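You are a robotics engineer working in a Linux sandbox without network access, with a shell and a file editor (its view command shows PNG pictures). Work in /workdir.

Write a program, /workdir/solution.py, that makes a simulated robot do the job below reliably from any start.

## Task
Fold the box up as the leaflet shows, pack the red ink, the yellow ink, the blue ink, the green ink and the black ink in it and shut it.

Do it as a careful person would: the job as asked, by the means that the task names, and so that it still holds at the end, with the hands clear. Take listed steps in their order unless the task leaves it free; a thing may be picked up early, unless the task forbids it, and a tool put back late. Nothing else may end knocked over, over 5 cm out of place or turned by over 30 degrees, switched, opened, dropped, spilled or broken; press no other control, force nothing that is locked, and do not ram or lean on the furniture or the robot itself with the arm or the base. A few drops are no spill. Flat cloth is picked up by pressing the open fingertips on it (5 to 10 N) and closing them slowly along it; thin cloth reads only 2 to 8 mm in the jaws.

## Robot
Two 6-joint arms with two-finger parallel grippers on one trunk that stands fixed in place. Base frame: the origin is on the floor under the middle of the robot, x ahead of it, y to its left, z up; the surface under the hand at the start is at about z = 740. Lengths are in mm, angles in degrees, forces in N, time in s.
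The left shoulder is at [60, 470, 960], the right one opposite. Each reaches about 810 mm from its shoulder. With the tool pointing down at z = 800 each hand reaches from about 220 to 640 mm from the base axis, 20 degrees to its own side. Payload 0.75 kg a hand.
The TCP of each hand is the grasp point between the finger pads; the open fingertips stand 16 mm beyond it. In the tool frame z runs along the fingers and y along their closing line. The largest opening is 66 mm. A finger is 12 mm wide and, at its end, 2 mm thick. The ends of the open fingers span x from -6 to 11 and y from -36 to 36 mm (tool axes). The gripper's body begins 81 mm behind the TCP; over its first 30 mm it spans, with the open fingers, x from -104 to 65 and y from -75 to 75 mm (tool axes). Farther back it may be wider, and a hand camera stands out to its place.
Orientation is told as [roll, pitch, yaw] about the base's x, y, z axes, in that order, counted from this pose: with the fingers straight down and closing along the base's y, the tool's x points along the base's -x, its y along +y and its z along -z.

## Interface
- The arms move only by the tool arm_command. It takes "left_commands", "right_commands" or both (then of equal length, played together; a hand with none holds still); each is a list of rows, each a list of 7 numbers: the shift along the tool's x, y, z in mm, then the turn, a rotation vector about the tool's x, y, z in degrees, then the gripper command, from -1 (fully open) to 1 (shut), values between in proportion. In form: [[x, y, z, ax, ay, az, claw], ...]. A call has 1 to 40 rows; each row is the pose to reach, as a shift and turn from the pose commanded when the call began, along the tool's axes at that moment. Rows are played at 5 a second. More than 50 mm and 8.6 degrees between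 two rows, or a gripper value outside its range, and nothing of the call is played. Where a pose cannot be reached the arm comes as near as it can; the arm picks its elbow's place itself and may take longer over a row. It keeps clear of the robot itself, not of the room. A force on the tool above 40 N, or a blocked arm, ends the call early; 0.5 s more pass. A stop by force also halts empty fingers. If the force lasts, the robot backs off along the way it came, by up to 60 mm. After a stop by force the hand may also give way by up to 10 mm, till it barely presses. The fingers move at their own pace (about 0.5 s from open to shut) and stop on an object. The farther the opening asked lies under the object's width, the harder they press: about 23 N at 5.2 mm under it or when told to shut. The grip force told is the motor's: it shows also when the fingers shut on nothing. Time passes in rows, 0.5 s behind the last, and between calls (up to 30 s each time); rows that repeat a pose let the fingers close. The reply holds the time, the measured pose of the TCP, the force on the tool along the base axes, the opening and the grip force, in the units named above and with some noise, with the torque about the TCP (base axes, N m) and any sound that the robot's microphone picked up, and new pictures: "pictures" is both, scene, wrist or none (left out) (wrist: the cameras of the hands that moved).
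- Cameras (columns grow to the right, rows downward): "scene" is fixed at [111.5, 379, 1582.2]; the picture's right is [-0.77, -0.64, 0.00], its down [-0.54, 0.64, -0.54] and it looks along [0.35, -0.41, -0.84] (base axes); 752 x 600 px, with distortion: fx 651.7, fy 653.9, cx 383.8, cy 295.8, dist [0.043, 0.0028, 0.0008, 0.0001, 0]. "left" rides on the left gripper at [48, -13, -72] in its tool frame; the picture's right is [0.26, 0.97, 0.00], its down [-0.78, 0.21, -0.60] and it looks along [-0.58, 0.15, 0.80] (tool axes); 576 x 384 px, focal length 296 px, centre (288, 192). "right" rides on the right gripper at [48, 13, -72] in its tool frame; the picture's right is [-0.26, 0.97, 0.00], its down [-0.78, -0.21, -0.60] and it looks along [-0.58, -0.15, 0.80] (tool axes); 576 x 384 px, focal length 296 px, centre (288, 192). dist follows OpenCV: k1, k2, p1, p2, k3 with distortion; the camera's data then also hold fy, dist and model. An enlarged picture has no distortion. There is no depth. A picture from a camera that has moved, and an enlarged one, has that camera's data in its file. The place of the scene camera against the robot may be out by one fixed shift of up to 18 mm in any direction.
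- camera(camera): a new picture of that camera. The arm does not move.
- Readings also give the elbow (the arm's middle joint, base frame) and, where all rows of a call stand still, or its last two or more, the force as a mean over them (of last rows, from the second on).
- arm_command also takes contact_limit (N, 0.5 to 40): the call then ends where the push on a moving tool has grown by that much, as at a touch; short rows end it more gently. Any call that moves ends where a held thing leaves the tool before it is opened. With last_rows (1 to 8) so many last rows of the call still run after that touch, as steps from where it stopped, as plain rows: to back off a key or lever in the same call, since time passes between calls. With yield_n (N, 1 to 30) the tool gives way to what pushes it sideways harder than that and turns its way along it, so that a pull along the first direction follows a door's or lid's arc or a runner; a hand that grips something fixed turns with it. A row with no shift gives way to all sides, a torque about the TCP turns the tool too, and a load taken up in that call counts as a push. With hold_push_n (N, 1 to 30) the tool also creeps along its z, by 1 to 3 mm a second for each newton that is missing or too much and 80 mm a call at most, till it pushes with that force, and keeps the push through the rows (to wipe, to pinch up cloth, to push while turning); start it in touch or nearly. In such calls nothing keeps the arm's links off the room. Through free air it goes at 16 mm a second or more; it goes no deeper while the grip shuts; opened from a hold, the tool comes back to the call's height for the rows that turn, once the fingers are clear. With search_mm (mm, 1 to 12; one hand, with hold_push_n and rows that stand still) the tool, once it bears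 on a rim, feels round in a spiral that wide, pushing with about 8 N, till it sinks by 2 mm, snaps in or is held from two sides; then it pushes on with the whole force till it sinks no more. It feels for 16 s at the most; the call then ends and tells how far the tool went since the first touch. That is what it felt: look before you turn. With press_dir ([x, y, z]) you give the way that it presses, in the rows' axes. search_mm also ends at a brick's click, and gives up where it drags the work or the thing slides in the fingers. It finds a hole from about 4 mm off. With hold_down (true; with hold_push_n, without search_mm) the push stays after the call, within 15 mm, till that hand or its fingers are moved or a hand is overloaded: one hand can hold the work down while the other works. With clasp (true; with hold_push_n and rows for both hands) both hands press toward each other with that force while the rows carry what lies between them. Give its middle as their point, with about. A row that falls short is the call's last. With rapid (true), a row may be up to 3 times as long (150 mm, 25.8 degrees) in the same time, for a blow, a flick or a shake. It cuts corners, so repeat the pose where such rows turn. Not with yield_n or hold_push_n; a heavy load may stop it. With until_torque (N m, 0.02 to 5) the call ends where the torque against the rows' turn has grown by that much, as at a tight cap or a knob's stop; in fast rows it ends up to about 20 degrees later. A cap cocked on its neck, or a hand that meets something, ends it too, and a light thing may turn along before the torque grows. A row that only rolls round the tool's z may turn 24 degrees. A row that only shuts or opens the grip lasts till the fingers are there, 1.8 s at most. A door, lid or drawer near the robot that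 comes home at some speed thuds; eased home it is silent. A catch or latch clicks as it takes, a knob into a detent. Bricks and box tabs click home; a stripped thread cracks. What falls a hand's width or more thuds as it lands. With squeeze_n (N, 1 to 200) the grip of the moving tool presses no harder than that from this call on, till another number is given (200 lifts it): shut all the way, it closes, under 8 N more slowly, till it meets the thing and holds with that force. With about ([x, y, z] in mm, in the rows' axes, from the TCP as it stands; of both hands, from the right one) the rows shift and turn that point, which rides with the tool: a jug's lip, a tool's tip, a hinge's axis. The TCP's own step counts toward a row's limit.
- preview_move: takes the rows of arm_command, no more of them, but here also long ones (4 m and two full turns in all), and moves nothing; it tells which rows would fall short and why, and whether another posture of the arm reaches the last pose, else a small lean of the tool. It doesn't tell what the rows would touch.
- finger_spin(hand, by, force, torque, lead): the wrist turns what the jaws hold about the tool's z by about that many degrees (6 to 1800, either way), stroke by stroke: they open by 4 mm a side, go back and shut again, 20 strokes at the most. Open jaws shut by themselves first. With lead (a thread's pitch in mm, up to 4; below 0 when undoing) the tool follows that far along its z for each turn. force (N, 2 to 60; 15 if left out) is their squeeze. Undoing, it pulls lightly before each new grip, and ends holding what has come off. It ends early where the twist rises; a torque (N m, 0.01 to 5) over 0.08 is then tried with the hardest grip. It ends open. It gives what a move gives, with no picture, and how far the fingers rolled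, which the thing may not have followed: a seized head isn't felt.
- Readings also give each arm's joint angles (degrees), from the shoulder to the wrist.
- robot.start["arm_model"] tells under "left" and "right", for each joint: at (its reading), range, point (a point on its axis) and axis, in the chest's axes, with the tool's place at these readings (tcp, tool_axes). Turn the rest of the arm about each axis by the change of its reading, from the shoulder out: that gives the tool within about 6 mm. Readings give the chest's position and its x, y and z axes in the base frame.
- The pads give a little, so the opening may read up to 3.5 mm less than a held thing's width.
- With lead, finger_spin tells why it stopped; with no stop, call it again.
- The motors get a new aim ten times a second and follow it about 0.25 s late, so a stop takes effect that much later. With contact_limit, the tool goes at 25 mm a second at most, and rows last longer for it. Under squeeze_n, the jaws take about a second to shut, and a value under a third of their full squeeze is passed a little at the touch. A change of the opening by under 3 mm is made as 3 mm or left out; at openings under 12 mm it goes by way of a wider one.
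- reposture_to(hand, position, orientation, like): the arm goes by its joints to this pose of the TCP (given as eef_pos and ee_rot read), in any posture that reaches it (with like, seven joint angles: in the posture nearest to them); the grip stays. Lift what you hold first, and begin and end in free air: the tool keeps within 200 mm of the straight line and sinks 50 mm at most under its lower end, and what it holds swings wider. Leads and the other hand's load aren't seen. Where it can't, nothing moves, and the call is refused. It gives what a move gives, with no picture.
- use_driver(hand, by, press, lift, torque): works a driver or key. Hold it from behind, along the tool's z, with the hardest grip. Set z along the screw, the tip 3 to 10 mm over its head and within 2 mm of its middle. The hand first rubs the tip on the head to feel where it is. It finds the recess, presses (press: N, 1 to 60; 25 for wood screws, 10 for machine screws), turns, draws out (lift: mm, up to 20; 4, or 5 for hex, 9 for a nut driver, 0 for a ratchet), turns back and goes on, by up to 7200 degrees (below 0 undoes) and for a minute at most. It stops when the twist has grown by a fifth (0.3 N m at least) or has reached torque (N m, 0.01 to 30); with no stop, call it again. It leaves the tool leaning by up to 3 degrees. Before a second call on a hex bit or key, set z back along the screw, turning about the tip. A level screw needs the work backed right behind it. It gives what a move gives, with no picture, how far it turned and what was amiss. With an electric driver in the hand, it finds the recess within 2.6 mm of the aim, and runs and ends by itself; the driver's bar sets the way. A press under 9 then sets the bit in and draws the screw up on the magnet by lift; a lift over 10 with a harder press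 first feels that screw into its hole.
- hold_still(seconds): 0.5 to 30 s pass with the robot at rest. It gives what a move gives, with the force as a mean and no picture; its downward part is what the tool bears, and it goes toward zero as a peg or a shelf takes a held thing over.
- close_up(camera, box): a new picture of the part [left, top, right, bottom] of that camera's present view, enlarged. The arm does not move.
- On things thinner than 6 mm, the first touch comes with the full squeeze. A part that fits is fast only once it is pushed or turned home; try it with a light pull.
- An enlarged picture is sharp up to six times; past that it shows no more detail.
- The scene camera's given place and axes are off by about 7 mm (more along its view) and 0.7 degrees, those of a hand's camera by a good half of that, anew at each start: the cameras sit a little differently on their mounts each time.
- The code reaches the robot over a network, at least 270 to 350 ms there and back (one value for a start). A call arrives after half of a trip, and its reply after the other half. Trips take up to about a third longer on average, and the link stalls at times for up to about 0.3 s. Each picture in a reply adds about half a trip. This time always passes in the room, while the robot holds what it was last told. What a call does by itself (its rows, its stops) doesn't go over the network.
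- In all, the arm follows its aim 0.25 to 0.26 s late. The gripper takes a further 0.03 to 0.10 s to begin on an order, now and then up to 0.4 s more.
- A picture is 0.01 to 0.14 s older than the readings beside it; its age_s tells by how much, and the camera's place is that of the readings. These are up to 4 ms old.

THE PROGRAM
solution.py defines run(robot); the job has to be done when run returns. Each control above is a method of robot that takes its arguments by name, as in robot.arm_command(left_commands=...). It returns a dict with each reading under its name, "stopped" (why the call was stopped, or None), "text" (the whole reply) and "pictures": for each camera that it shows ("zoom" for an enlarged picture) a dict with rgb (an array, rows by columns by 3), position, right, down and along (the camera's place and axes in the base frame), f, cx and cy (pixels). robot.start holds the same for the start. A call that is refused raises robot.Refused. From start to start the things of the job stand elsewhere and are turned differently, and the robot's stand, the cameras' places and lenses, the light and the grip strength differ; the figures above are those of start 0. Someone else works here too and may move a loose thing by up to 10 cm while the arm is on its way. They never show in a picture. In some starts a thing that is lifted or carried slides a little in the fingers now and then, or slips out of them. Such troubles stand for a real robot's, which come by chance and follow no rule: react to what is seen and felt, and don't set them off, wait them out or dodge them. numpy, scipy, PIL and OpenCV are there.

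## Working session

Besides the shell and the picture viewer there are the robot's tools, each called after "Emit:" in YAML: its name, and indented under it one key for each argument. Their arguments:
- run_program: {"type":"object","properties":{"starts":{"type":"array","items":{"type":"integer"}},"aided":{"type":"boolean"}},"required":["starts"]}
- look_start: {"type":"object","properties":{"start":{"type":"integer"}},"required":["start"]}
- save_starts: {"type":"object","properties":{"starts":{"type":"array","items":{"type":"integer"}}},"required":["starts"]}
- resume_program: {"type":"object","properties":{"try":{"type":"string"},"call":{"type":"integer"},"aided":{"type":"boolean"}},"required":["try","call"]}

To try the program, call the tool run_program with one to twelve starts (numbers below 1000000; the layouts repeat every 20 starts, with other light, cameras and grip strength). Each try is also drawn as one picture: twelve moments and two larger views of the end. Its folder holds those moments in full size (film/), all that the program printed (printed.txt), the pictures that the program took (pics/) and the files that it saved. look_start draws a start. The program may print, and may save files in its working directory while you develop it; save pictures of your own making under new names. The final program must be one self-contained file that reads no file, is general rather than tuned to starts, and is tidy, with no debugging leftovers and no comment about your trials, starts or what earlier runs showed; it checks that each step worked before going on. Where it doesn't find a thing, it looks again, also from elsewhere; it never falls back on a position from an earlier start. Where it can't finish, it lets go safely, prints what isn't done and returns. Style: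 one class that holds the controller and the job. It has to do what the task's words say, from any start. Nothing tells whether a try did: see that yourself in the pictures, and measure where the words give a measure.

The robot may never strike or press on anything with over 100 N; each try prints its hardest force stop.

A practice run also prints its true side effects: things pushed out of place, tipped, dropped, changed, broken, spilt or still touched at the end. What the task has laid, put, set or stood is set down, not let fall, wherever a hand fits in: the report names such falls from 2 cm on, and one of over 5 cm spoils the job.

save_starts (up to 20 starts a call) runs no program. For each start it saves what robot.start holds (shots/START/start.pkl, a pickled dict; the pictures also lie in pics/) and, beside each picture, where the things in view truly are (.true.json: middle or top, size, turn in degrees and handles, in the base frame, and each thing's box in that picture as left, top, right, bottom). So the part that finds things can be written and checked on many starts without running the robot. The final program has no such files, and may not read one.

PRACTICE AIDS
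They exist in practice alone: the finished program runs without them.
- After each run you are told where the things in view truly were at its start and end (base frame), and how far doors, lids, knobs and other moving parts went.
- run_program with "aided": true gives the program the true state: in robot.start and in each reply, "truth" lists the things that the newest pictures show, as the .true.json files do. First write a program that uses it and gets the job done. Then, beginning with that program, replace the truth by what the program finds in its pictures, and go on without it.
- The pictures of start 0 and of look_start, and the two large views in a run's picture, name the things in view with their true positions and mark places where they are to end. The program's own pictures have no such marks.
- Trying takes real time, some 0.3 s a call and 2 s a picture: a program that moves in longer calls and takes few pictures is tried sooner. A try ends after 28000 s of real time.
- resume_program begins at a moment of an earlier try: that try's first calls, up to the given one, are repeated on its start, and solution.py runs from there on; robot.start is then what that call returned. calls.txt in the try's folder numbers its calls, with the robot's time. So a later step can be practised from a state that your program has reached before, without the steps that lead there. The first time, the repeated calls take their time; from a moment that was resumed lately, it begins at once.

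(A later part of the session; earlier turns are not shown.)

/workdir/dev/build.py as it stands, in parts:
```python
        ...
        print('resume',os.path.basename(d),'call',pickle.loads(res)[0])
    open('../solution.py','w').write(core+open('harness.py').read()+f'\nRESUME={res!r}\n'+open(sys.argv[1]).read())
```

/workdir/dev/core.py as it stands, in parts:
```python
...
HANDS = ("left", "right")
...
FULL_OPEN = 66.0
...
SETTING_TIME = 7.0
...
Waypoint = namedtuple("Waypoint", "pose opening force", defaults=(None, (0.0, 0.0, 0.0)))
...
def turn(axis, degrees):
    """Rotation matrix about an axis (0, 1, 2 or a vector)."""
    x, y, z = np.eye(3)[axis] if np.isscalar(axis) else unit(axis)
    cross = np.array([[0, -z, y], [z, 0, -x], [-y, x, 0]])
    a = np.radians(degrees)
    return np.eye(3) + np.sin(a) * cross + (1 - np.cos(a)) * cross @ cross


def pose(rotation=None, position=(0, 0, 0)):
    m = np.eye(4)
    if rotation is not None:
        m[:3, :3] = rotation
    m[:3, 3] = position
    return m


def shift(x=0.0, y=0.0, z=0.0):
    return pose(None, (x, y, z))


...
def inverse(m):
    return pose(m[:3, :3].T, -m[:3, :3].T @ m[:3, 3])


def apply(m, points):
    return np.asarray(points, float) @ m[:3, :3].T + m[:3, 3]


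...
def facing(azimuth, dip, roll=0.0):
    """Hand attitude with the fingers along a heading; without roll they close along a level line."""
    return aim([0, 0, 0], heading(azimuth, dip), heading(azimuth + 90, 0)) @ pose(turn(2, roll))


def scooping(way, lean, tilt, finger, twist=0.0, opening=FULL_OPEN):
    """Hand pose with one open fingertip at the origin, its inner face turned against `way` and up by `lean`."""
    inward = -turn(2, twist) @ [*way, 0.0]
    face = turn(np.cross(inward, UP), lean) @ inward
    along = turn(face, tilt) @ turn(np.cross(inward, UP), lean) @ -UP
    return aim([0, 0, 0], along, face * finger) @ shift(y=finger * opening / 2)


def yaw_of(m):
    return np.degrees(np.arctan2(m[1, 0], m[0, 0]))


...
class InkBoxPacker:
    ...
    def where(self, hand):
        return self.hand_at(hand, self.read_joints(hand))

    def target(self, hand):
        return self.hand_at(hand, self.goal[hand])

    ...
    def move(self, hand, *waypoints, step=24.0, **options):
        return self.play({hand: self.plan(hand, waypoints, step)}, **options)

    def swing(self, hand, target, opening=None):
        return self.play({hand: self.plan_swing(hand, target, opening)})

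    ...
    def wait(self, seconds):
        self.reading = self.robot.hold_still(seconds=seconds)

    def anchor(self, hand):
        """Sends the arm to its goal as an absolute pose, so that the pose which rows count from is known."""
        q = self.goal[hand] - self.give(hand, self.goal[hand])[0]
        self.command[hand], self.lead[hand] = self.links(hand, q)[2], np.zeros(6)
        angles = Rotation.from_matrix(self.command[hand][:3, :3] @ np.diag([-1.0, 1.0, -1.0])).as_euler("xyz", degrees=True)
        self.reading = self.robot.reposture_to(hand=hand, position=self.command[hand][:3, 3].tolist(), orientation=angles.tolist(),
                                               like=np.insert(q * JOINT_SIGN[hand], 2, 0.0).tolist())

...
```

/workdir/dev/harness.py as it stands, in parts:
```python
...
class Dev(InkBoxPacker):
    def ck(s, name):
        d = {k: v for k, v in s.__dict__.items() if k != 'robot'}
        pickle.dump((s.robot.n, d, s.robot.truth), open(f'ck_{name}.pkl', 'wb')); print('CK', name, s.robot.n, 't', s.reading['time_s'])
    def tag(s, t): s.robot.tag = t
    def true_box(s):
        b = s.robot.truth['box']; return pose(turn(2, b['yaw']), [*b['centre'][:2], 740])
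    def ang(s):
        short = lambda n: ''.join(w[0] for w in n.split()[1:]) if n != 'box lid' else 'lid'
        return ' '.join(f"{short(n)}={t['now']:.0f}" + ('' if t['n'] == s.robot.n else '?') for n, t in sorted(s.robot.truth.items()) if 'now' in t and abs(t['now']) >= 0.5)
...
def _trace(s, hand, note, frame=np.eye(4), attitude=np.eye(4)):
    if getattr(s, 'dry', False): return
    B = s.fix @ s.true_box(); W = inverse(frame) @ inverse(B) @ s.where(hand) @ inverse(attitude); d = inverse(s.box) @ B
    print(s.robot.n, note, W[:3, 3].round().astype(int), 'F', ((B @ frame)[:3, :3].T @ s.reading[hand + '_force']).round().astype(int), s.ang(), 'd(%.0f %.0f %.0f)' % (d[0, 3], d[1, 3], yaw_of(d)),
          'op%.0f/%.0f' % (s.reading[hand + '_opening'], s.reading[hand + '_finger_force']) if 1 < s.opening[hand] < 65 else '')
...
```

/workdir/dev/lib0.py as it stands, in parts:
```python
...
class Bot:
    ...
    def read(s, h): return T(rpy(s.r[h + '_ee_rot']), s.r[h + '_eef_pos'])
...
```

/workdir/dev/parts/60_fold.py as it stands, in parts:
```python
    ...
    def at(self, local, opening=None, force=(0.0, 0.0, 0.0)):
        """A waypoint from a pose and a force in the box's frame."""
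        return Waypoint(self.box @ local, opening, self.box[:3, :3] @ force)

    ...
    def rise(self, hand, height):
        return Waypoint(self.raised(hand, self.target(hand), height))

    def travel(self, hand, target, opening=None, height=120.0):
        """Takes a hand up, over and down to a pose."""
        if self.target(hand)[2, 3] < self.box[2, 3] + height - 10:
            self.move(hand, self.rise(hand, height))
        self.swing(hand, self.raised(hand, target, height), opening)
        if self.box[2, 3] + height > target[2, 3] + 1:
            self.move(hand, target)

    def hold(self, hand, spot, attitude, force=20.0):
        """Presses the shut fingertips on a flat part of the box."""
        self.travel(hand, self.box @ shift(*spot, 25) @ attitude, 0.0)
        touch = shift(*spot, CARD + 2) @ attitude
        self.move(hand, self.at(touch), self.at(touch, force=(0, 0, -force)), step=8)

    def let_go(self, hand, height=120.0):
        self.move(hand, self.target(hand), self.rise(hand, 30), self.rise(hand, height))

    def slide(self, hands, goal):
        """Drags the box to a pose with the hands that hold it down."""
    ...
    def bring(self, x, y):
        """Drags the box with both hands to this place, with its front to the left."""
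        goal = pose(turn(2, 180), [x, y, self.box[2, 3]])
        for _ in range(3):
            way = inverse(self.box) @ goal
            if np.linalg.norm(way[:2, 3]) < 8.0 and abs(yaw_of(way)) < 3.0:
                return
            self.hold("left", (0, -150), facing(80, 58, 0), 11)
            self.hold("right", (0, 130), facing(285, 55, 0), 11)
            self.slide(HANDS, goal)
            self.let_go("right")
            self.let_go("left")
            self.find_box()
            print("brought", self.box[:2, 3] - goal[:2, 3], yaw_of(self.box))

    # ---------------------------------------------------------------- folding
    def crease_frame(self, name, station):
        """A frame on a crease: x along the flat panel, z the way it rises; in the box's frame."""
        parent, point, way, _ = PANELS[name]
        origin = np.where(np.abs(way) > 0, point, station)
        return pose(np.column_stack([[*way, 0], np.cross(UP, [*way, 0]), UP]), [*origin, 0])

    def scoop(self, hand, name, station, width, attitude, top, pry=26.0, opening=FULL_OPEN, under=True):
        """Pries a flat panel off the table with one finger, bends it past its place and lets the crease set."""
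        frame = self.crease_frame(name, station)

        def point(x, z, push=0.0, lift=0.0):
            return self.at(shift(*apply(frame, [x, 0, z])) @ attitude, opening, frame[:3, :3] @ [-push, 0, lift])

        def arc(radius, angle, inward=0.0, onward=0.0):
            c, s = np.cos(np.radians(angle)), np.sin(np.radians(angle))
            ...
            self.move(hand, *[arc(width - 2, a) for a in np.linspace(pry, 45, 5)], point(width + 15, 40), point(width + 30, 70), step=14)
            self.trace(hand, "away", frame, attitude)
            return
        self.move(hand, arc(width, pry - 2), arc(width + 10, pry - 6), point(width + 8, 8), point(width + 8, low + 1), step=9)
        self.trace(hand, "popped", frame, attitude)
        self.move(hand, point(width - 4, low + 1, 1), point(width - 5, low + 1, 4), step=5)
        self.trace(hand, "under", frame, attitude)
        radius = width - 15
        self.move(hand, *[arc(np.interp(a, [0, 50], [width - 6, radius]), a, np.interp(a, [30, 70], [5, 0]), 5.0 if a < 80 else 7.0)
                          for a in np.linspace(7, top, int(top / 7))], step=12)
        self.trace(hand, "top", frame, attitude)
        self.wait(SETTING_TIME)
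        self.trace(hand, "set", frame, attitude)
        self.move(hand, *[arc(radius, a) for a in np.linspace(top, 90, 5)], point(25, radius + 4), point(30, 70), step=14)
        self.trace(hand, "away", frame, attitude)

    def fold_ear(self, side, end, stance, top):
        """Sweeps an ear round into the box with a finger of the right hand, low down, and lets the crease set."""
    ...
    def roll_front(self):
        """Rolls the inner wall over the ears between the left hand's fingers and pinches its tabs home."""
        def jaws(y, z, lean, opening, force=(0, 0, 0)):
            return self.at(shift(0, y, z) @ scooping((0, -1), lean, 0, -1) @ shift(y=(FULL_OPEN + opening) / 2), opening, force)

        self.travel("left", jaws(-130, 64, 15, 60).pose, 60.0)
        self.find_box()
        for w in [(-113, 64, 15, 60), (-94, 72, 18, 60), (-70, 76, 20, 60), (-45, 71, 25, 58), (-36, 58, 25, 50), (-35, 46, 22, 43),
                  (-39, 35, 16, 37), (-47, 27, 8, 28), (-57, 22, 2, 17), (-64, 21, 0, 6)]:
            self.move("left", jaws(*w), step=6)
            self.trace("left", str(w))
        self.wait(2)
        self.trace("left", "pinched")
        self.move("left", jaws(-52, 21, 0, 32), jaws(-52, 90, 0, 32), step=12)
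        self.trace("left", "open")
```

```bash
cd /workdir/dev; python3 - <<'E'
s=open('parts/60_fold.py').read()
i=s.index('        self.travel("left", jaws(-130')
s=s[:i]+'''        self.travel("left", jaws(-142, 72, 25, 64).pose, 64.0)
        self.find_box()
        self.move("left", jaws(-127, 73, 25, 64), jaws(-106, 84, 25, 64), step=8)
        for w in [(-83, 90, 25, 64), (-66, 90, 25, 64), (-53, 87, 25, 64), (-43, 82, 25, 64), (-31, 67, 22, 62), (-27, 47, 15, 54), (-31, 33, 10, 45),
                  (-43, 22, 6, 31), (-54, 18, 2, 19), (-64, 17, 0, 6)]:
            self.move("left", jaws(*w), step=6)
            self.trace("left", str(w), attitude=shift(y=-w[3] / 2))
        self.wait(2)
        self.trace("left", "pinched")
        self.move("left", jaws(-52, 21, 0, 32), jaws(-52, 90, 0, 32), step=12)
        self.trace("left", "open")

    def raise_front(self):
        frame, width, attitude, hand = self.crease_frame("front wall", 0), 101.7, scooping((0, -1), 30, 0, -1), "left"

        def point(x, z, push=0.0, lift=0.0):
            return self.at(shift(*apply(frame, [x, 0, z])) @ attitude, FULL_OPEN, frame[:3, :3] @ [-push, 0, lift])

        def arc(radius, angle, inward=0.0, onward=0.0):
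            c, s = np.cos(np.radians(angle)), np.sin(np.radians(angle))
            return point(radius * c, low + radius * s, inward * c + onward * s, onward * c - inward * s)

        self.travel(hand, point(width + 14, 50).pose, FULL_OPEN)
        self.find_box()
        self.move(hand, point(width + 9, 8), point(width + 9, 0, lift=-2), step=9)
        low = (inverse(self.box) @ self.where(hand) @ inverse(attitude))[2, 3]
        self.trace(hand, "down", frame, attitude)
        self.move(hand, point(width + 9, low, 2, -3), point(width - 1, low, 4, -3), point(width - 1, low, 11, -3), step=3)
        self.trace(hand, "in", frame, attitude)
        for a0, a1 in ((0, 8), (8, 16), (16, 24), (24, 32)):
            self.move(hand, *[arc(width - 1, a, 11, min(3.0, 0.5 * a)) for a in np.linspace(a0, a1, 5)], step=6)
            self.trace(hand, f"pried {a1}", frame, attitude)
        self.wait(1.5)
        self.move(hand, arc(width, 30), arc(width + 10, 26), point(width + 10, 8), point(width + 8, 4), step=9)
        self.trace(hand, "popped", frame, attitude)
        self.move(hand, point(width - 15, 4), *[arc(np.interp(a, [0, 60], [width - 15, 45]), a, 0, 3.0) for a in np.linspace(7, 96, 12)], step=12)
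        self.trace(hand, "top", frame, attitude)
        self.wait(SETTING_TIME)
        self.move(hand, *[arc(45, a) for a in np.linspace(90, 50, 4)], point(80, 45), point(100, 80), step=14)
        self.trace(hand, "away", frame, attitude)

    def nudge_side(self, side):
        attitude = facing(180 if side < 0 else 200, 85, 0)
        self.travel("right", self.box @ shift(side * 135, 20, 36) @ attitude, 0.0)
        self.move("right", self.at(shift(side * 98, 20, 36) @ attitude, None, (-3 * side, 0, 0)), step=8)
        self.trace("right", "nudged")
        self.wait(2)
        self.move("right", self.at(shift(side * 125, 20, 36) @ attitude), self.rise("right", 110), step=12)
        self.trace("right", "away")
'''
open('parts/60_fold.py','w').write(s)
E
cat > x7.py <<'E'
def experiment(s):
    s.tag('nudge')
    print(s.box[:3,3], s.force, s.opening)
    s.nudge_side(-1); s.nudge_side(1); s.move('right', s.rise('right', 120)); s.swing('right', s.box @ shift(40, 140, 150) @ facing(270, 65, 0))
    s.let_go('left'); s.find_box()
    s.tag('bring'); s.bring(345, -170); s.ck('nudged')
    s.tag('F1'); s.hold('right', (0, 35), facing(270, 48, 90), 18)
    s.move('right', Waypoint(s.target('right'), None, s.box[:3, :3] @ [0, -5, -18]))
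    s.raise_front(); s.ck('F1')
    s.tag('drag'); s.move('left', s.rise('left', 130)); s.move('right', Waypoint(s.target('right'), None, (0, 0, -12)))
    s.slide(['right'], pose(turn(2, 180), [340, -100, 740])); s.move('right', Waypoint(s.target('right'), None, s.box[:3, :3] @ [0, -4, -18])); s.ck('F2')
    s.tag('F3'); s.roll_front()
    s.ck('F3'); s.find_box()
E
python3 build.py x7.py 24 ears && python3 geom.py; ../pr 24 | tail -5
```

```text
resume 024_start11 call 213
nudge rplat=0[135, 20, 36]
F1 rlow=27
drag rlow=27
F3 hands=36
time 109
           ~~~~~~~~~^^^^^^^^^^^^^^^^^^^^^^^^^^^^^^^^^^^^^^^^^^^^^^^^^^^^^
  File "solution.py", line 347, in play
    raise Stopped(self.reading["stopped"] or "a row fell short")
<run_path>.Stopped: stopped in row 8 (right hand): the force on the tool passed its limit at 40 N (the readings are from after the stop); the commanded pose is now the measured one
CK end 229 t 478.6
```

```bash
cd /workdir/dev; sed -i 's/attitude = facing(180 if side < 0 else 200, 85, 0)/attitude = facing(180, 85 if side < 0 else 97, 0)/; s/shift(side \* 135, 20, 36)/shift(side * 127, 20, 36)/' parts/60_fold.py; python3 build.py x7.py 24 ears && python3 geom.py
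```

```text
resume 024_start11 call 213
nudge rplat=22
F1 rlow=27
drag rlow=27
F3 hands=36
time 109
```

Emit:
resume_program:
  try: "024_start11"
  call: 213
  aided: true

```text
start 11: the program ran to its end; ended at 540 s after 50 calls; force stops 1, the hardest at 40 N; side effects: inkbox is still touched; picture: runs/028_start11/film.png
truly, at the start (base frame, mm): box middle [357.0, -140.0, 741.0], turned -172.0 degrees; red ink middle [418.0, 112.0, 750.0], turned 122.0 degrees; box inside top [357.0, -141.0, 743.0], turned -172.0 degrees; yellow ink middle [327.0, 200.0, 750.0], turned 66.0 degrees; blue ink middle [513.0, 68.0, 750.0], turned 91.0 degrees; green ink middle [403.0, 196.0, 750.0], turned -58.0 degrees; box front wall middle [343.0, -45.0, 741.0], turned to -0.0 degrees (shut 90.0, open 0.0); box wall top middle [339.0, -18.0, 741.0], turned to -0.0 degrees (shut 90.0, open 0.0); box inner wall middle [335.0, 9.0, 741.0], turned to 0.0 degrees (shut 90.0, open 0.0); box right front ear middle [229.0, -59.0, 741.0], turned to -0.0 degrees (shut 90.0, open 0.0); box right side middle [242.0, -156.0, 741.0], turned to 0.0 degrees (shut 90.0, open 0.0); box left front ear middle [457.0, -27.0, 741.0], turned to -0.0 degrees (shut 90.0, open 0.0); box left side middle [471.0, -123.0, 741.0], turned to 0.0 degrees (shut 90.0, open 0.0); box back wall middle [370.0, -234.0, 741.0], turned to -0.0 degrees (shut 90.0, open 0.0); box right back ear middle [256.0, -250.0, 741.0], turned to 0.0 degrees (shut 90.0, open 0.0); box left back ear middle [484.0, -218.0, 741.0], turned to 0.0 degrees (shut 90.0, open 0.0)
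truly, at the end (base frame, mm): box middle [353.0, -181.0, 741.0], turned 176.0 degrees; red ink middle [418.0, 112.0, 750.0], turned 122.0 degrees; box inside top [353.0, -183.0, 743.0], turned 176.0 degrees; yellow ink middle [327.0, 200.0, 750.0], turned 66.0 degrees; blue ink middle [513.0, 68.0, 750.0], turned 91.0 degrees; green ink middle [403.0, 196.0, 750.0], turned -58.0 degrees; black ink middle [572.0, 154.0, 750.0], turned 37.0 degrees; box inner wall middle [363.0, -33.0, 751.0], turned to 22.0 degrees (shut 90.0, open 0.0); box back wall middle [346.0, -277.0, 742.0], turned to 0.1 degrees (shut 90.0, open 0.0); box wall top middle [361.0, -58.0, 742.0], turned to 0.6 degrees (shut 90.0, open 0.0); box front wall middle [359.0, -85.0, 742.0], turned to 0.3 degrees (shut 90.0, open 0.0); box left back ear middle [422.0, -257.0, 773.0], turned to 83.9 degrees (shut 90.0, open 0.0); box right back ear middle [267.0, -245.0, 776.0], turned to 86.6 degrees (shut 90.0, open 0.0); box left front ear middle [430.0, -116.0, 774.0], turned to 85.9 degrees (shut 90.0, open 0.0); box left side middle [452.0, -188.0, 764.0], turned to 69.6 degrees (shut 90.0, open 0.0); box right front ear middle [279.0, -103.0, 777.0], turned to 82.0 degrees (shut 90.0, open 0.0)
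truly, parts that move: box front wall turns from 90 (shut) to 0 (open) degrees: -0 at the start, -0 to 2.3 on the way, 0.3 at the end; box wall top turns from 90 (shut) to 0 (open) degrees: -0 at the start, -0.1 to 4.8 on the way, 0.6 at the end; box inner wall turns from 90 (shut) to 0 (open) degrees: 0 at the start, 0 to 22 on the way, 22 at the end; box right front ear turns from 90 (shut) to 0 (open) degrees: -0 at the start, -0 to 82.1 on the way, 82 at the end; box right side turns from 90 (shut) to 0 (open) degrees: 0 at the start, 0 to 67 on the way, 59.3 at the end; box left front ear turns from 90 (shut) to 0 (open) degrees: -0 at the start, -0 to 86.1 on the way, 85.9 at the end; box left side turns from 90 (shut) to 0 (open) degrees: 0 at the start, 0 to 69.6 on the way, 69.6 at the end; box back wall turns from 90 (shut) to 0 (open) degrees: -0 at the start, -0.1 to 0.1 on the way, 0.1 at the end
., 0., 0.])} {'left': np.float64(0.0), 'right': np.float64(0.0)}
216 nudged [-118   21   35] F [-10  -7  -3] lbe=84 lfe=86 llw=1 ls=70 rbe=87 rfe=82 rlw=1? rs=67? d(22 0 1) 
218 away [-121   22  109] F [-9 -6 -3] lbe=84 lfe=86 llw=1 ls=70 rbe=87 rfe=82 rlw=1? rs=67? d(23 0 1) 
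221 nudged [118  18  37] F [5 5 4] lbe=84 lfe=86 llw=1? ls=70? rbe=87 rfe=82 rlw=1 rs=46 d(-23 11 -5) 
223 away [101  17 109] F [ 0  0 -7] lbe=84 lfe=86 llw=1? ls=70? rbe=87 rfe=82 rlw=1 rs=59 d(-3 8 -3) 
brought [ 3.3 -1.5] -179.6178685667599
CK nudged 244 t 502.0
255 down [111   1   1] F [11  6 11] lbe=84 lfe=86 llw=1? ls=70 rbe=87 rfe=82? rlw=1? rs=59 d(0 0 -0) 
256 in [101   0   1] F [18  5  2] lbe=84 lfe=86 llw=1? ls=70 rbe=87 rfe=82 rlw=1? rs=59? d(0 0 -0) 
257 pried 8 [100   0  13] F [12  0 -6] fw=2 iw=4 lbe=84 lfe=86 llw=1? ls=70 rbe=87 rfe=82 rlw=1? rs=59? wt=5 d(0 0 -0) 
258 pried 16 [87  5 34] F [ 1  0 -5] lbe=84 lfe=86 llw=1? ls=70 rbe=87 rfe=82 rlw=1? rs=59? d(0 0 -0) 
259 pried 24 [85  6 44] F [ 1 -1 -6] lbe=84 lfe=86 llw=1? ls=70 rbe=87 rfe=82 rlw=1? rs=59? d(0 0 -0) 
260 pried 32 [79  6 55] F [ 1  1 -5] lbe=84 lfe=86 llw=1? ls=70 rbe=87 rfe=82 rlw=1? rs=59? d(0 0 -0) 
262 popped [110   0   3] F [7 4 5] lbe=84 lfe=86 llw=1? ls=70 rbe=87 rfe=82? rlw=1? rs=59 d(0 0 -0) 
   ! 263 F1 ['stopped in row 8 (left hand): the force on the tool passed its limit at 40 N (the readings are from after the stop); the commanded pose is now the measured one']
Traceback (most recent call last):
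  File "solution.py", line 763, in run
    try: experiment(job)
         ~~~~~~~~~~^^^^^
  File "solution.py", line 790, in experiment
    s.raise_front(); s.ck('F1')
    ~~~~~~~~~~~~~^^
  File "solution.py", line 702, in raise_front
    self.move(hand, point(width - 15, 4), *[arc(np.interp(a, [0, 60], [width - 15, 45]), a, 0, 3.0) for a in np.linspace(7, 96, 12)], step=12)
    ~~~~~~~~~^^^^^^^^^^^^^^^^^^^^^^^^^^^^^^^^^^^^^^^^^^^^^^^^^^^^^^^^^^^^^^^^^^^^^^^^^^^^^^^^^^^^^^^^^^^^^^^^^^^^^^^^^^^^^^^^^^^^^^^^^^^^^^^^^
  File "solution.py", line 350, in move
    return self.play({hand: self.plan(hand, waypoints, step)}, **options)
           ~~~~~~~~~^^^^^^^^^^^^^^^^^^^^^^^^^^^^^^^^^^^^^^^^^^^^^^^^^^^^^
  File "solution.py", line 347, in play
    raise Stopped(self.reading["stopped"] or "a row fell short")
<run_path>.Stopped: stopped in row 8 (left hand): the force on the tool passed its limit at 40 N (the readings are from after the stop); the commanded pose is now the measured one

CK end 263 t 539.6
```

```bash
cd /workdir; for r in $(grep -l -E "held 15|held160" runs/0*/printed.txt); do echo $r; grep -v '^$' $r | cut -c1-150 | head -70; done; ./pr 25 | cut -c1-140
```

```text
runs/012_start11/printed.txt
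in [-140.8    6.9] [-20.7  -5.4] ls=1 bx 1
4 [-140.3    9.4] [-21.6  -6.3] ls=4 bx 1
7 [-139.5   11. ] [-20.1  -7.1] ls=6 bx 1
10 [-139.7   13.5] [-19.8  -7.2] ls=9 bx 2
13 [-138.9   16.1] [-19.  -8.] ls=12 bx 2
out [-153.6   10.7] [14.6  2.9]  bx 2
down [-156.6    5.7] [8.6 6.4]  bx 2
under [-140.4    6.3] [-18.  -5.] ls=1 bx 2
10 [-139.7   12.6] [-20.   -5.9] ls=8 bx 2
20 [-138.6   18.3] [-20.3  -7.5] ls=15 bx 3
30 [-132.3   24.4] [-10.4  -4.7] ls=4 bx 3
40 [-125.7   27.3] [-13.9  -5.7] ls=4 bx 3
out [-157.7   22.9] [13.3  3.8] ls=4 bx 3
under [-139.1    7.8] [-17.6  -5.3] ls=6 bx 3
held60 [-124.8   39. ] [-17.1  -3.5] ls=48 bx 5
back [-138.1   13. ] [3.5 5.9] ls=15 bx 5
held90 [-104.9   42.1] [-14.1  -2.2] ls=74 bx 5
back [-131.4    8.2] [8.4 4.5] ls=35 bx 5
held115 [-90.   38.8] [-14.7  -3.6] ls=96 bx 5
back [-124.9   22.3] [10.4  2.8] ls=48 bx 5
held140 [-80.6  34.5] [-11.3   0.5] ls=115 bx 5
back [-114.9   32.8] [9.8 2.9] ls=59 bx 5
held160 [-75.3  25.2] [-3.2 11.2] lbe=-1 lfe=-1 ls=135 bx 5
back [-103.6   35.9] [9.3 2.9] lbe=-1 lfe=-1 ls=73 bx 5
Traceback (most recent call last):
  File "solution.py", line 509, in run
    try: experiment(job)
         ~~~~~~~~~~^^^^^
  File "solution.py", line 545, in experiment
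    s.move('right', P(-150, 40), P(-150, 100)); s.snap('released')
    ~~~~~~^^^^^^^^^^^^^^^^^^^^^^^^^^^^^^^^^^^^
  File "solution.py", line 265, in move
    return self.play({hand: self.plan(hand, waypoints, step)}, **options)
           ~~~~~~~~~^^^^^^^^^^^^^^^^^^^^^^^^^^^^^^^^^^^^^^^^^^^^^^^^^^^^^
  File "solution.py", line 256, in play
    self.reading = self.robot.arm_command(**commands, **options)
                   ~~~~~~~~~~~~~~~~~~~~~~^^^^^^^^^^^^^^^^^^^^^^^
  File "solution.py", line 482, in call
    r = f(**kw); s.n += 1; s.note(name, kw, r); return r
Refused: row 3 steps farther than a row can; nothing moved
CK end 71 t 171.7
runs/013_start11/printed.txt
back [-128.2   34.8] [10.6  2.1] lbe=-1 lfe=-1 ls=70
later [-129.7   35. ] [6.2 2.2] lbe=-1 lfe=-1 ls=70
again [-63.9  29.6] [-6.9  4.9] lbe=-1 lfe=-1 ls=135
held 15 [-63.6  29.4] [-3.2  4. ] lbe=-2 lfe=-3 ls=136
back [-129.2   34.8] [11.3  2.2] lbe=-1 lfe=-1 ls=81
160 [-65.3  26.8] [-4.4 12.9] lbe=-4 lfe=-4 ls=137
180 [-67.3  22.6] [ 1.2 21.8] lbe=-12 lfe=-12 ls=141
more [-69.4  19.6] [-2.7 28. ] lbe=-21 lfe=-21 ls=144
more [-70.7  17.4] [-0.7 37. ] lbe=-28 lfe=-28 ls=147
back [-128.5   35.3] [10.  3.] lbe=-12 lfe=-12 ls=86
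later [-130.    35.1] [7.7 2.7] lbe=-12 lfe=-12 ls=86
82 released | lbe=-12 lfe=-12 ls=86 | ([351.0, -142.0, 741.0], -174.0, 0)
CK end 82 t 220.2
224 down [59  0  1] F [10  6 10] lbe=84 lfe=86 llw=1? ls=66 rbe=87 rfe=82 rlw=1? rs=67 d(0 0 -0) op26/0
225 in [48  0  2] F [19  6  2] lbe=84 lfe=86 llw=1? ls=66 rbe=87 rfe=82 rlw=1? rs=67 wt=1 d(0 0 -0) op28/5
226 pried [40  0 30] F [21  4  3] iw=18 lbe=84 lfe=86 llw=1? ls=66 rbe=87 rfe=82 rlw=1? rs=67 wt=15 d(-1 1 0) op28/5
227 held [39  1 32] F [20  4  5] iw=20 lbe=84 lfe=86 llw=1? ls=66 rbe=87 rfe=82 rlw=1? rs=67 wt=15 d(-1 1 0) op28/6
228 popped [58  1  2] F [1 1 4] iw=5 lbe=84 lfe=86 llw=1? ls=66 rbe=87 rfe=82 rlw=1? rs=67 wt=2 d(-1 1 0) op26/0
229 under [47  0  2] F [12  5  4] iw=5 lbe=84 lfe=86 llw=1? ls=66 rbe=87 rfe=82 rlw=1? rs=67 wt=2 d(-1 1 0) op27/2
230 top [-12   0  36] F [13  4  5] iw=20 lbe=84 lfe=86 llw=1? ls=66 rbe=87 rfe=82 rlw=1? rs=67 wt=86 d(-1 1 0) op26/1
231 set [-14  -2  35] F [9 2 4] iw=18 lbe=84 lfe=86 llw=1? ls=66 rbe=87 rfe=82 rlw=1? rs=67 wt=91 d(-1 0 1) op26/1
232 away [31 -2 69] F [-10  -5  -4] iw=9 lbe=84 lfe=86 llw=1? ls=66 rbe=87 rfe=82 rlw=1? rs=67 wt=52 d(-1 0 1) op26/0
CK F1 232 t 493.5
247 down [58 -1  6] F [ 9  4 10] iw=4 lbe=84 lfe=86 llw=1? ls=66 rbe=87 rfe=82 rlw=1? rs=67? wt=9 d(0 0 -0) 
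248 in [51  0  7] F [25  8  3] fw=2 iw=4 lbe=84 lfe=86 llw=1? ls=66 rbe=87 rfe=82 rlw=1? rs=67? wt=28 d(0 0 -0) 
249 pried [ 3  1 53] F [15  6 16] fw=90 iw=1 lbe=84 lfe=90 llw=1? ls=66 rbe=87 rfe=90 rlw=1? rs=67? wt=-58 d(0 0 -1) 
250 held [ 3  1 53] F [10  3 15] fw=91 iw=1 lbe=84 lfe=92 llw=1? ls=66 rbe=87 rfe=92 rlw=1? rs=67? wt=-59 d(0 0 -1) 
251 away [43  1 48] F [-28  -9 -16] bw=6 fw=29 iw=5 lbe=84 lfe=86 llw=1? ls=66 rbe=86 rfe=82 rlw=1? rs=67? wt=-10 d(8 -30 -0) 
CK F2 251 t 535.7
CK end 255 t 537.1
```

```bash
cd /workdir; for r in 21 22 23 24 25; do echo "== $r"; sed -n '/^RESUME/,$p' runs/0${r}_*/solution.py | tail -n +2; done; ./pr 21 | cut -c1-120; ./pr 24 | cut -c1-120 | head -40
```

```text
== 21
def B(x, y, yaw=180): return pose(turn(2, yaw), [x, y, 740])
def experiment(s):
    H = s.target('left'); s.move('left', Waypoint(H, None, (-7, 0, -22)))
    s.tag('near'); s.scoop('right', 'near side', 52, 48.3, scooping((1, 0), 12, 3, -1, 15), 136)
    s.move('right', s.rise('right', 120)); s.find_box()
    s.ck('sides')
    s.tag('hold'); s.swing('right', s.box @ shift(40, 140, 150) @ facing(270, 65, 0)); s.let_go('left'); s.hold('left', (-20, -158), facing(80, 50, -90))
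    for side, end, st in ((1, 1, (-15, -1, -15)), (1, -1, (15, -1, -30)), (-1, -1, (-15, 1, -30)), (-1, 1, (0, 1, -15))):
        if (side, end) == (-1, -1): s.tag('slide'); s.swing('right', s.box @ shift(40, 140, 150) @ facing(270, 65, 0)); s.slide(['left'], B(355, -140)); s.trace('left', 'slid'); s.find_box(); s.let_go('left', 40); s.hold('left', (58, -158), facing(80, 50, -90))
        s.tag(f'ear{side}{end}'); s.fold_ear(side, end, st, 140); s.move('right', s.rise('right', 130)); s.find_box()
    s.ck('ears')
== 22
def B(x, y, yaw=180): return pose(turn(2, yaw), [x, y, 740])
def experiment(s):
    s.tag('hold'); s.swing('right', s.box @ shift(40, 140, 150) @ facing(270, 65, 0)); s.let_go('left'); s.find_box(); s.hold('left', (-20, -158), facing(80, 50, -90))
    for side, end, st in ((1, 1, (22, -15, -1, 30)), (1, -1, (25, 10, -1, -30)), (-1, -1, (20, -15, -1, 30)), (-1, 1, (25, 0, 1, -30))):
        if (side, end) == (-1, -1):
            s.tag('slide'); s.swing('right', s.box @ shift(40, 140, 150) @ facing(270, 65, 0)); s.let_go('left', 40); s.hold('left', (0, -158), facing(80, 50, -90))
            s.slide(['left'], B(350, -220)); s.trace('left', 'slid'); s.find_box(); s.let_go('left', 40); s.hold('left', (45, -158), facing(80, 50, -90))
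        s.tag(f'ear{side}{end}'); s.fold_ear(side, end, st, 140); s.move('right', s.rise('right', 130)); s.find_box()
    s.ck('ears')
== 23
def experiment(s):
    s.tag('bring'); s.let_go('left'); s.bring(350, -220); print(s.box[:3, 3], yaw_of(s.box))
    s.hold('left', (45, -158), facing(80, 50, -90), 16)
    for side, end, st in ((-1, -1, (20, -15, -1, 30)), (-1, 1, (25, 0, 1, -30))):
        s.tag(f'ear{side}{end}'); s.fold_ear(side, end, st, 140); s.move('right', s.rise('right', 130)); s.find_box()
    s.tag('bring2'); s.swing('right', s.box @ shift(40, 140, 150) @ facing(270, 65, 0)); s.let_go('left'); s.bring(345, -170); print(s.box[:3, 3], yaw_of(s.box))
    s.ck('ears')
    s.tag('front'); s.hold('right', (0, 30), facing(270, 50, 90))
    s.scoop('left', 'front wall', 0, 101.7, scooping((0, -1), 28, 0, -1), 90)
== 24
def experiment(s):
    s.tag('bring'); s.let_go('left'); s.bring(350, -220); print(s.box[:3, 3], yaw_of(s.box))
    s.hold('left', (45, -158), facing(80, 50, -90), 16)
    for side, end, st in ((-1, -1, (20, -15, -1, 30)), (-1, 1, (25, 0, 1, -30))):
        s.tag(f'ear{side}{end}'); s.fold_ear(side, end, st, 140); s.move('right', s.rise('right', 130)); s.find_box()
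    s.tag('bring2'); s.swing('right', s.box @ shift(40, 140, 150) @ facing(270, 65, 0)); s.let_go('left'); s.bring(345, -170); print(s.box[:3, 3], yaw_of(s.box))
    s.ck('ears')
    s.tag('front'); s.hold('right', (0, 30), facing(270, 50, 90))
    s.scoop('left', 'front wall', 0, 101.7, scooping((0, -1), 28, 0, -1), 90)
== 25
def experiment(s):
    s.tag('F1'); s.hold('right', (-3, -102), facing(270, 48, 90), 18)
    s.move('right', Waypoint(s.target('right'), None, s.box[:3, :3] @ [0, -5, -18]))
    s.scoop('left', 'inner wall', 46, 49.8, scooping((0, -1), 30, 0, -1, 0, 26), 110, 48, 26)
    s.ck('F1')
    s.tag('F2'); s.move('left', s.rise('left', 100)); s.let_go('right', 40); s.hold('right', (0, 0), facing(270, 48, 90), 18)
    s.move('right', Waypoint(s.target('right'), None, s.box[:3, :3] @ [0, -5, -18]))
    s.scoop('left', 'front wall', 0, 51, scooping((0, -1), 32, 0, -1), 0, 88, 66, False)
    s.ck('F2'); s.find_box()
92 down [56  0  2] F [ 3  0 14] fw=1 ls=73 d(0 0 -0) 
93 in [49  1  2] F [14  5  1] fw=1 ls=73 rs=0 d(-1 -0 -0) 
94 pried [46  0 19] F [10  2 -8] fw=1 ls=73 rs=22 d(-3 -1 1) 
95 held [45  1 20] F [11  3 -6] fw=1 ls=73 rs=24 d(-3 -1 1) 
96 popped [59 -3  4] F [ 0 -2  4] fw=1 ls=73 rs=7 d(-3 -1 1) 
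97 under [48 -3  4] F [9 5 4] fw=1 ls=73 rs=7 d(-3 -1 1) 
98 top [-11  -5  25] F [7 3 8] fw=1 ls=73 rs=122 d(-9 -3 5) 
99 set [-13  -5  25] F [6 2 6] fw=1 ls=73 rs=126 d(-9 -3 5) 
100 away [43 -8 69] F [ 0  1 -6] fw=1 ls=73 rs=74 d(-9 -3 5) 
CK sides 105 t 231.4
117 40 [ 49 120  22] F [9 5 4] ls=73? rbe=22 rs=94 d(0 0 -0) 
118 90 [ 42 120  14] F [21 21 13] bw=-9 fw=2 ls=73? lid=7 rbe=25 rfe=-0 rs=112 d(-15 -2 3) 
   ! 119 ear11 ['stopped in row 5 (right hand): the force on the tool passed its limit at 40 N (the readings are from af
119 ear [ 46 121  10] F [-5 -4  2] bw=-10 fw=2 ls=73? lid=7 rbe=25 rfe=-1 rs=113 d(-21 -6 4) 
121 away [ 97 151  97] F [-3 -1 -6] ls=73? rbe=11 rfe=-1 rs=74 d(-44 -29 4) 
133 40 [ 29 -89  35] F [9 8 2] ls=73 rbe=11 rfe=51 rs=79 d(0 0 0) 
134 90 [ 12 -69  26] F [6 3 2] ls=73 rbe=11 rfe=87 rs=86 d(0 0 0) 
135 ear [ 15 -31  18] F [-11  -8  -4] ls=73 rbe=11 rfe=132 rs=74 d(0 0 0) 
137 away [ 31 -93 101] F [-1  0 -6] ls=73 rbe=10 rfe=75 rs=71 d(0 0 0) 
144 slid [  84 -125   13] F [-2  3 -5] ls=73? rbe=10 rfe=75 rs=71 d(-96 -27 9) 
Traceback (most recent call last):
  File "solution.py", line 700, in run
    try: experiment(job)
         ~~~~~~~~~~^^^^^
  File "solution.py", line 728, in experiment
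    s.tag(f'ear{side}{end}'); s.fold_ear(side, end, st, 140); s.move('right', s.rise('right', 130)); s.find_box()
                              ~~~~~~~~~~^^^^^^^^^^^^^^^^^^^^
  File "solution.py", line 628, in fold_ear
    self.travel("right", point(0, gap=32, lift=55).pose, FULL_OPEN, 110)
    ~~~~~~~~~~~^^^^^^^^^^^^^^^^^^^^^^^^^^^^^^^^^^^^^^^^^^^^^^^^^^^^^^^^^
  File "solution.py", line 534, in travel
    self.swing(hand, above, opening)
    ~~~~~~~~~~^^^^^^^^^^^^^^^^^^^^^^
  File "solution.py", line 353, in swing
    return self.play({hand: self.plan_swing(hand, target, opening)})
                            ~~~~~~~~~~~~~~~^^^^^^^^^^^^^^^^^^^^^^^
  File "solution.py", line 300, in plan_swing
    start, end, count = self.goal[hand], self.posture(hand, target), 1
                                         ~~~~~~~~~~~~^^^^^^^^^^^^^^
  File "solution.py", line 315, in posture
    raise OutOfReach(f"the {hand} hand cannot reach {np.round(target[:3, 3])}")
<run_path>.OutOfReach: the right hand cannot reach [545.  34. 850.]
CK end 153 t 323.9
brought [6.6 1.6] -179.6178685667599
[ 356.6 -218.4  740. ] -179.6178685667599
172 40 [-41 -89  23] F [-12  -9  -4] lfe=39 llw=1? ls=73 rbe=87 rfe=82 rlw=1? rs=67 d(0 0 -0) 
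173 90 [-21 -71  18] F [-10  -7  -4] fw=-0 iw=0 lfe=101 llw=1? ls=85 rbe=87 rfe=82 rlw=1? rs=67 d(0 0 -0) 
174 ear [-21 -31   9] F [-7 -6 -4] lfe=148 llw=1? ls=72 rbe=87 rfe=82 rlw=1? rs=67 d(0 0 -0) 
176 away [-38 -90  92] F [-1  1 -5] lfe=86 llw=1? ls=66 rbe=87 rfe=82 rlw=1? rs=67 d(0 0 -0) 
188 40 [-41  89  26] F [-11  -2  -5] lbe=38 lfe=86? llw=1 ls=70 rbe=87? rfe=82 rlw=1? rs=67? d(0 0 -0) 
189 90 [-22  61  19] F [-8 -3 -4] bw=-1 fw=1 lbe=94 lfe=86? llw=1? ls=78 rbe=87 rfe=82 rlw=1? rs=67? d(0 0 -0) 
190 ear [-26  25   9] F [5 5 3] lbe=142 lfe=86 llw=1? ls=72 rbe=87 rfe=82 rlw=1? rs=67? d(0 0 -0) 
192 away [-39  90  95] F [ 1 -2 -5] lbe=84 lfe=86? llw=1? ls=66 rbe=87 rfe=82 rlw=1? rs=67? d(0 0 -0) 
brought [ 4.3 -6.5] -179.6178685667599
[ 349.3 -176.5  740. ] -179.6178685667599
CK ears 213 t 444.0
223 down [110   0   1] F [ 8  3 11] lbe=84 lfe=86 llw=1? ls=66 rbe=87 rfe=82? rlw=1? rs=67 d(0 0 -0) 
224 in [101  -1   2] F [22  7  1] fw=1 lbe=84 lfe=86 llw=1? ls=66 rbe=87 rfe=82 rlw=1? rs=67? d(0 0 -0) 
225 pried [88 -1 48] F [ 6 -2 -5] fw=16 iw=12 lbe=84 lfe=86 llw=1? ls=66 rbe=87 rfe=82 rlw=1? rs=67? wt=13 d(0 1 -0) 
226 held [87 -1 49] F [ 6 -3 -4] fw=17 iw=12 lbe=84 lfe=86 llw=1? ls=66 rbe=87 rfe=82 rlw=1? rs=67? wt=13 d(0 1 -0) 
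227 popped [110   0   2] F [1 1 3] fw=1 iw=-1 lbe=84 lfe=86 llw=1? ls=66 rbe=87 rfe=82? rlw=1? rs=67 wt=-1 d(0 1 -0) 
228 under [101  -1   1] F [19  8  6] fw=1 iw=-1 lbe=84 lfe=86 llw=1? ls=66 rbe=87 rfe=82 rlw=1? rs=67? wt=-1 d(0 1 -0) 
   ! 229 front ['stopped in row 8 (right hand): the force on the tool passed its limit at 40 N (the readings are from af
Traceback (most recent call last):
  File "solution.py", line 726, in run
    try: experiment(job)
         ~~~~~~~~~~^^^^^
  File "solution.py", line 753, in experiment
    s.scoop('left', 'front wall', 0, 101.7, scooping((0, -1), 28, 0, -1), 90)
    ~~~~~~~^^^^^^^^^^^^^^^^^^^^^^^^^^^^^^^^^^^^^^^^^^^^^^^^^^^^^^^^^^^^^^^^^^
  File "solution.py", line 625, in scoop
    self.move(hand, *path[:3], step=6)
    ~~~~~~~~~^^^^^^^^^^^^^^^^^^^^^^^^^
  File "solution.py", line 350, in move
    return self.play({hand: self.plan(hand, waypoints, step)}, **options)
           ~~~~~~~~~^^^^^^^^^^^^^^^^^^^^^^^^^^^^^^^^^^^^^^^^^^^^^^^^^^^^^
  File "solution.py", line 347, in play
    raise Stopped(self.reading["stopped"] or "a row fell short")
<run_path>.Stopped: stopped in row 8 (right hand): the force on the tool passed its limit at 40 N (the readings are from
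CK end 229 t 478.6
```

```bash
cd /workdir/dev; python3 - <<'E'
s=open('parts/60_fold.py').read()
s=s.replace('''np.interp(a, [30, 70], [5, 0]), 5.0 if a < 80 else 7.0)''','''np.interp(a, [30, 70, 105, 130], [5, 0, 0, 4]), np.interp(a, [70, 130], [5, 8]))''')
s=s.replace('''top, pry=26.0, opening=FULL_OPEN, under=True):''','''top, pry=26.0, opening=FULL_OPEN, under=True, setting=SETTING_TIME):''')
s=s.replace('''        self.wait(SETTING_TIME)
        self.trace(hand, "set", frame, attitude)''','''        self.wait(setting)
        self.trace(hand, "set", frame, attitude)''')
i=s.index('    def nudge_side')
s=s[:i]+'''    def nudge_side(self, side):
        """Pushes a side upright, so that it comes to rest as high as its crease lets it."""
        attitude = scooping((side, 0), 12, 0, -1)
        self.travel("right", self.box @ shift(side * 128, 0, 36) @ attitude, FULL_OPEN)
        self.move("right", self.at(shift(side * 91, 0, 36) @ attitude, None, (-3 * side, 0, 0)), step=8)
        self.trace("right", "nudged")
        self.wait(2)
        self.move("right", self.at(shift(side * 115, 0, 36) @ attitude), self.rise("right", 110), step=12)
        self.trace("right", "away")

    def lean_on(self, hand, force):
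        self.move(hand, Waypoint(self.target(hand), None, self.box[:3, :3] @ force))

    def stand_by(self):
        self.travel("right", self.box @ shift(40, 140, 150) @ facing(270, 65, 0), height=130)
'''
s=s.replace('''            print("brought", self.box[:2, 3] - goal[:2, 3], yaw_of(self.box))\n''','')
open('parts/60_fold.py','w').write(s)
h=open('harness.py').read()
h=h.replace("s.ang(), 'd(","s.ang(True), 'd(")
h=h.replace('''    def ang(s):
''','''    def ang(s, brief=False):
        if brief:
            short = lambda n: ''.join(w[0] for w in n.split()[1:]) if n != 'box lid' else 'lid'
            last = s.robot.__dict__.setdefault('shown', {}); out = []
            for n, t in sorted(s.robot.truth.items()):
                if 'now' in t and abs(t['now'] - last.get(n, 0)) >= 1.5: out.append(f"{short(n)}={t['now']:.0f}"); last[n] = t['now']
            return ' '.join(out)
''')
open('harness.py','w').write(h)
E
cat > x7.py <<'E'
def B(x, y, yaw=180): return pose(turn(2, yaw), [x, y, 740])
def experiment(s):
    s.fix = s.box @ inverse(s.true_box())
    for h in HANDS: s.anchor(h)
    s.tag('bring'); s.bring(360, -140); s.stand_by()
    s.tag('far'); s.hold('left', (15, -50), facing(100, 53, 90)); s.lean_on('left', (-7, 0, -22))
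    s.scoop('right', 'far side', 30, 48.3, scooping((-1, 0), 15, 0, -1), 146, setting=30)
    s.move('right', s.rise('right', 120)); s.find_box(); s.ck('far')
    s.tag('slide'); s.lean_on('left', (0, 0, -13)); s.slide(['left'], B(425, -140)); s.lean_on('left', (7, 0, -22))
    s.tag('near'); s.scoop('right', 'near side', 52, 48.3, scooping((1, 0), 12, 3, -1, 15), 148, setting=15)
    s.move('right', s.rise('right', 120)); s.find_box(); s.ck('sides')
    s.tag('hold'); s.stand_by(); s.let_go('left'); s.find_box(); s.hold('left', (-20, -158), facing(80, 50, -90))
    for side, end, st in ((1, 1, (22, -15, -1, 30)), (1, -1, (25, 10, -1, -30)), (-1, -1, (20, -15, -1, 30)), (-1, 1, (25, 0, 1, -30))):
        if (side, end) == (-1, -1):
            s.tag('bring'); s.stand_by(); s.let_go('left'); s.find_box(); s.bring(350, -220); s.hold('left', (45, -158), facing(80, 50, -90), 16)
        s.tag(f'ear{side}{end}'); s.fold_ear(side, end, st, 140); s.move('right', s.rise('right', 130)); s.find_box()
        if side * end < 0: s.tag(f'nudge{side}'); s.nudge_side(side)
    s.tag('bring2'); s.stand_by(); s.let_go('left'); s.find_box(); s.bring(345, -170)
    s.ck('ears')
E
python3 build.py x7.py 5 cal && python3 geom.py
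```

```text
resume 005_start11 call 39
bring llow=31 rlow=37
far lplat=40 llow=37 lq5=20[15, -50, 5] rleaf=45
slide lplat=40 llow=37 lq5=20[15, -50, 5]
near rplat=28 hands=18[32, 44, 25]
hold llow=31
ear11 rplat=29 r-dq=-12[27, 78, 22]
ear1-1 rplat=30 hands=17[23, -69, 21]
nudge1 
ear-1-1 hands=33
ear-11 
nudge-1 
bring2 rlow=37 llow=31
time 367
```

Emit:
resume_program:
  try: "005_start11"
  call: 39
  aided: true

```text
start 11: the program ran to its end; ended at 307 s after 83 calls; force stops 1, the hardest at 40 N; side effects: inkbox inner is still touched; inkbox back is still touched; inkbox right back ear is still touched; picture: runs/029_start11/film.png
truly, at the start (base frame, mm): box middle [357.0, -140.0, 741.0], turned -172.0 degrees; red ink middle [418.0, 112.0, 750.0], turned 122.0 degrees; box inside top [357.0, -141.0, 743.0], turned -172.0 degrees; yellow ink middle [327.0, 200.0, 750.0], turned 66.0 degrees; blue ink middle [513.0, 68.0, 750.0], turned 91.0 degrees; green ink middle [403.0, 196.0, 750.0], turned -58.0 degrees; box front wall middle [343.0, -45.0, 741.0], turned to -0.0 degrees (shut 90.0, open 0.0); box wall top middle [339.0, -18.0, 741.0], turned to -0.0 degrees (shut 90.0, open 0.0); box inner wall middle [335.0, 9.0, 741.0], turned to 0.0 degrees (shut 90.0, open 0.0); box right front ear middle [229.0, -59.0, 741.0], turned to -0.0 degrees (shut 90.0, open 0.0); box right side middle [242.0, -156.0, 741.0], turned to 0.0 degrees (shut 90.0, open 0.0); box left front ear middle [457.0, -27.0, 741.0], turned to -0.0 degrees (shut 90.0, open 0.0); box left side middle [471.0, -123.0, 741.0], turned to 0.0 degrees (shut 90.0, open 0.0); box back wall middle [370.0, -234.0, 741.0], turned to -0.0 degrees (shut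 90.0, open 0.0); box right back ear middle [256.0, -250.0, 741.0], turned to 0.0 degrees (shut 90.0, open 0.0); box left back ear middle [484.0, -218.0, 741.0], turned to 0.0 degrees (shut 90.0, open 0.0)
truly, at the end (base frame, mm): box middle [440.0, -132.0, 741.0], turned -177.0 degrees; red ink middle [418.0, 112.0, 750.0], turned 122.0 degrees; box inside top [440.0, -134.0, 743.0], turned -177.0 degrees; yellow ink middle [327.0, 200.0, 750.0], turned 66.0 degrees; blue ink middle [513.0, 68.0, 750.0], turned 91.0 degrees; green ink middle [403.0, 196.0, 750.0], turned -58.0 degrees; box inner wall middle [432.0, 18.0, 741.0], turned to 0.2 degrees (shut 90.0, open 0.0); box right back ear middle [374.0, -221.0, 765.0], turned to 51.0 degrees (shut 90.0, open 0.0); box back wall middle [445.0, -228.0, 741.0], turned to 0.0 degrees (shut 90.0, open 0.0); box wall top middle [434.0, -9.0, 742.0], turned to -0.2 degrees (shut 90.0, open 0.0); box front wall middle [435.0, -36.0, 742.0], turned to 0.0 degrees (shut 90.0, open 0.0); box right side middle [349.0, -137.0, 766.0], turned to 91.5 degrees (shut 90.0, open 0.0); box left front ear middle [531.0, -30.0, 765.0], turned to -1.1 degrees (shut 90.0, open 0.0); box lid middle [449.0, -318.0, 741.0], turned to 0.0 degrees (shut 90.0, open 0.0); box right lid wing middle [344.0, -326.0, 742.0], turned to 0.3 degrees (shut 90.0, open 0.0); box right front ear middle [344.0, -39.0, 766.0], turned to -0.5 degrees (shut 90.0, open 0.0)
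truly, parts that move: box front wall turns from 90 (shut) to 0 (open) degrees: -0 at the start, -0 to 0.6 on the way, 0 at the end; box wall top turns from 90 (shut) to 0 (open) degrees: -0 at the start, -0.2 to -0 on the way, -0.2 at the end; box inner wall turns from 90 (shut) to 0 (open) degrees: 0 at the start, 0 to 0.2 on the way, 0.2 at the end; box right front ear turns from 90 (shut) to 0 (open) degrees: -0 at the start, -8.6 to -0 on the way, -0.5 at the end; box right side turns from 90 (shut) to 0 (open) degrees: 0 at the start, 0 to 138.7 on the way, 91.5 at the end; box left front ear turns from 90 (shut) to 0 (open) degrees: -0 at the start, -4.2 to -0 on the way, -1.1 at the end; box left side turns from 90 (shut) to 0 (open) degrees: 0 at the start, 0 to 136.3 on the way, 80.2 at the end; box back wall turns from 90 (shut) to 0 (open) degrees: -0 at the start, -1.9 to 0.1 on the way, 0 at the end
67 down [58  0  2] F [ 3 -1 11]  d(0 0 -0) 
68 in [48 -1  2] F [ 9  0 -2]  d(0 0 -0) 
69 pried [45  0 19] F [22  8 -5] ls=21 d(1 1 -1) 
70 held [44  0 20] F [20  5 -4]  d(1 1 -1) 
71 popped [58  4  2] F [-12  -8   5] ls=6 d(1 1 -1) 
72 under [47  4  3] F [16  7 -5]  d(1 1 -1) 
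73 top [-22   3  25] F [11  5  6] lbe=-2 lfe=-2 ls=136 d(1 1 -1) 
74 set [-21   4  25] F [5 2 1] lbe=-4 lfe=-4 d(1 1 -2) 
75 away [32  6 69] F [ 0  2 -6] lbe=-1 lfe=-1 ls=81 d(1 1 -2) 
CK far 80 t 211.9
91 down [56 -1  2] F [ 0  1 15]  d(0 0 -0) 
92 in [49  0  2] F [14  7  2]  d(-1 -1 1) 
93 pried [46 -1 19] F [11  2 -8] rs=22 d(-2 -2 2) 
94 held [46 -1 20] F [10  3 -7]  d(-3 -2 2) 
95 popped [60 -4  3] F [-1 -1  4] rs=7 d(-3 -2 2) 
96 under [49 -3  3] F [11  6  4]  d(-3 -2 2) 
97 top [-11  -2  16] F [11  5 13] rs=135 d(-8 -4 5) 
98 set [-12  -2  16] F [ 9  3 12] rbe=-9 rfe=-9 rs=139 d(-8 -4 5) 
99 away [42 -7 69] F [ 0  1 -6] rbe=-0 rfe=-0 rs=82 d(-8 -4 5) 
CK sides 104 t 273.9
120 40 [38 87 26] F [7 6 4] rbe=45 d(0 0 -0) 
121 90 [25 78 16] F [14 17  7] bw=-2 rbe=76 rs=92 d(-2 -1 -0) 
   ! 122 ear11 ['stopped in row 4 (left hand): the force on the tool passed its limit at 40 N (the readings are from after the stop); the commanded pose is now the measured one']
Traceback (most recent call last):
  File "solution.py", line 775, in run
    try: experiment(job)
         ~~~~~~~~~~^^^^^
  File "solution.py", line 809, in experiment
    s.tag(f'ear{side}{end}'); s.fold_ear(side, end, st, 140); s.move('right', s.rise('right', 130)); s.find_box()
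                              ~~~~~~~~~~^^^^^^^^^^^^^^^^^^^^
  File "solution.py", line 655, in fold_ear
    self.move("right", *[point(a, 3) for a in np.linspace(100, top, 5)], step=10)
    ~~~~~~~~~^^^^^^^^^^^^^^^^^^^^^^^^^^^^^^^^^^^^^^^^^^^^^^^^^^^^^^^^^^^^^^^^^^^^
  File "solution.py", line 350, in move
    return self.play({hand: self.plan(hand, waypoints, step)}, **options)
           ~~~~~~~~~^^^^^^^^^^^^^^^^^^^^^^^^^^^^^^^^^^^^^^^^^^^^^^^^^^^^^
  File "solution.py", line 347, in play
    raise Stopped(self.reading["stopped"] or "a row fell short")
<run_path>.Stopped: stopped in row 4 (left hand): the force on the tool passed its limit at 40 N (the readings are from after the stop); the commanded pose is now the measured one

CK end 122 t 307.0
```

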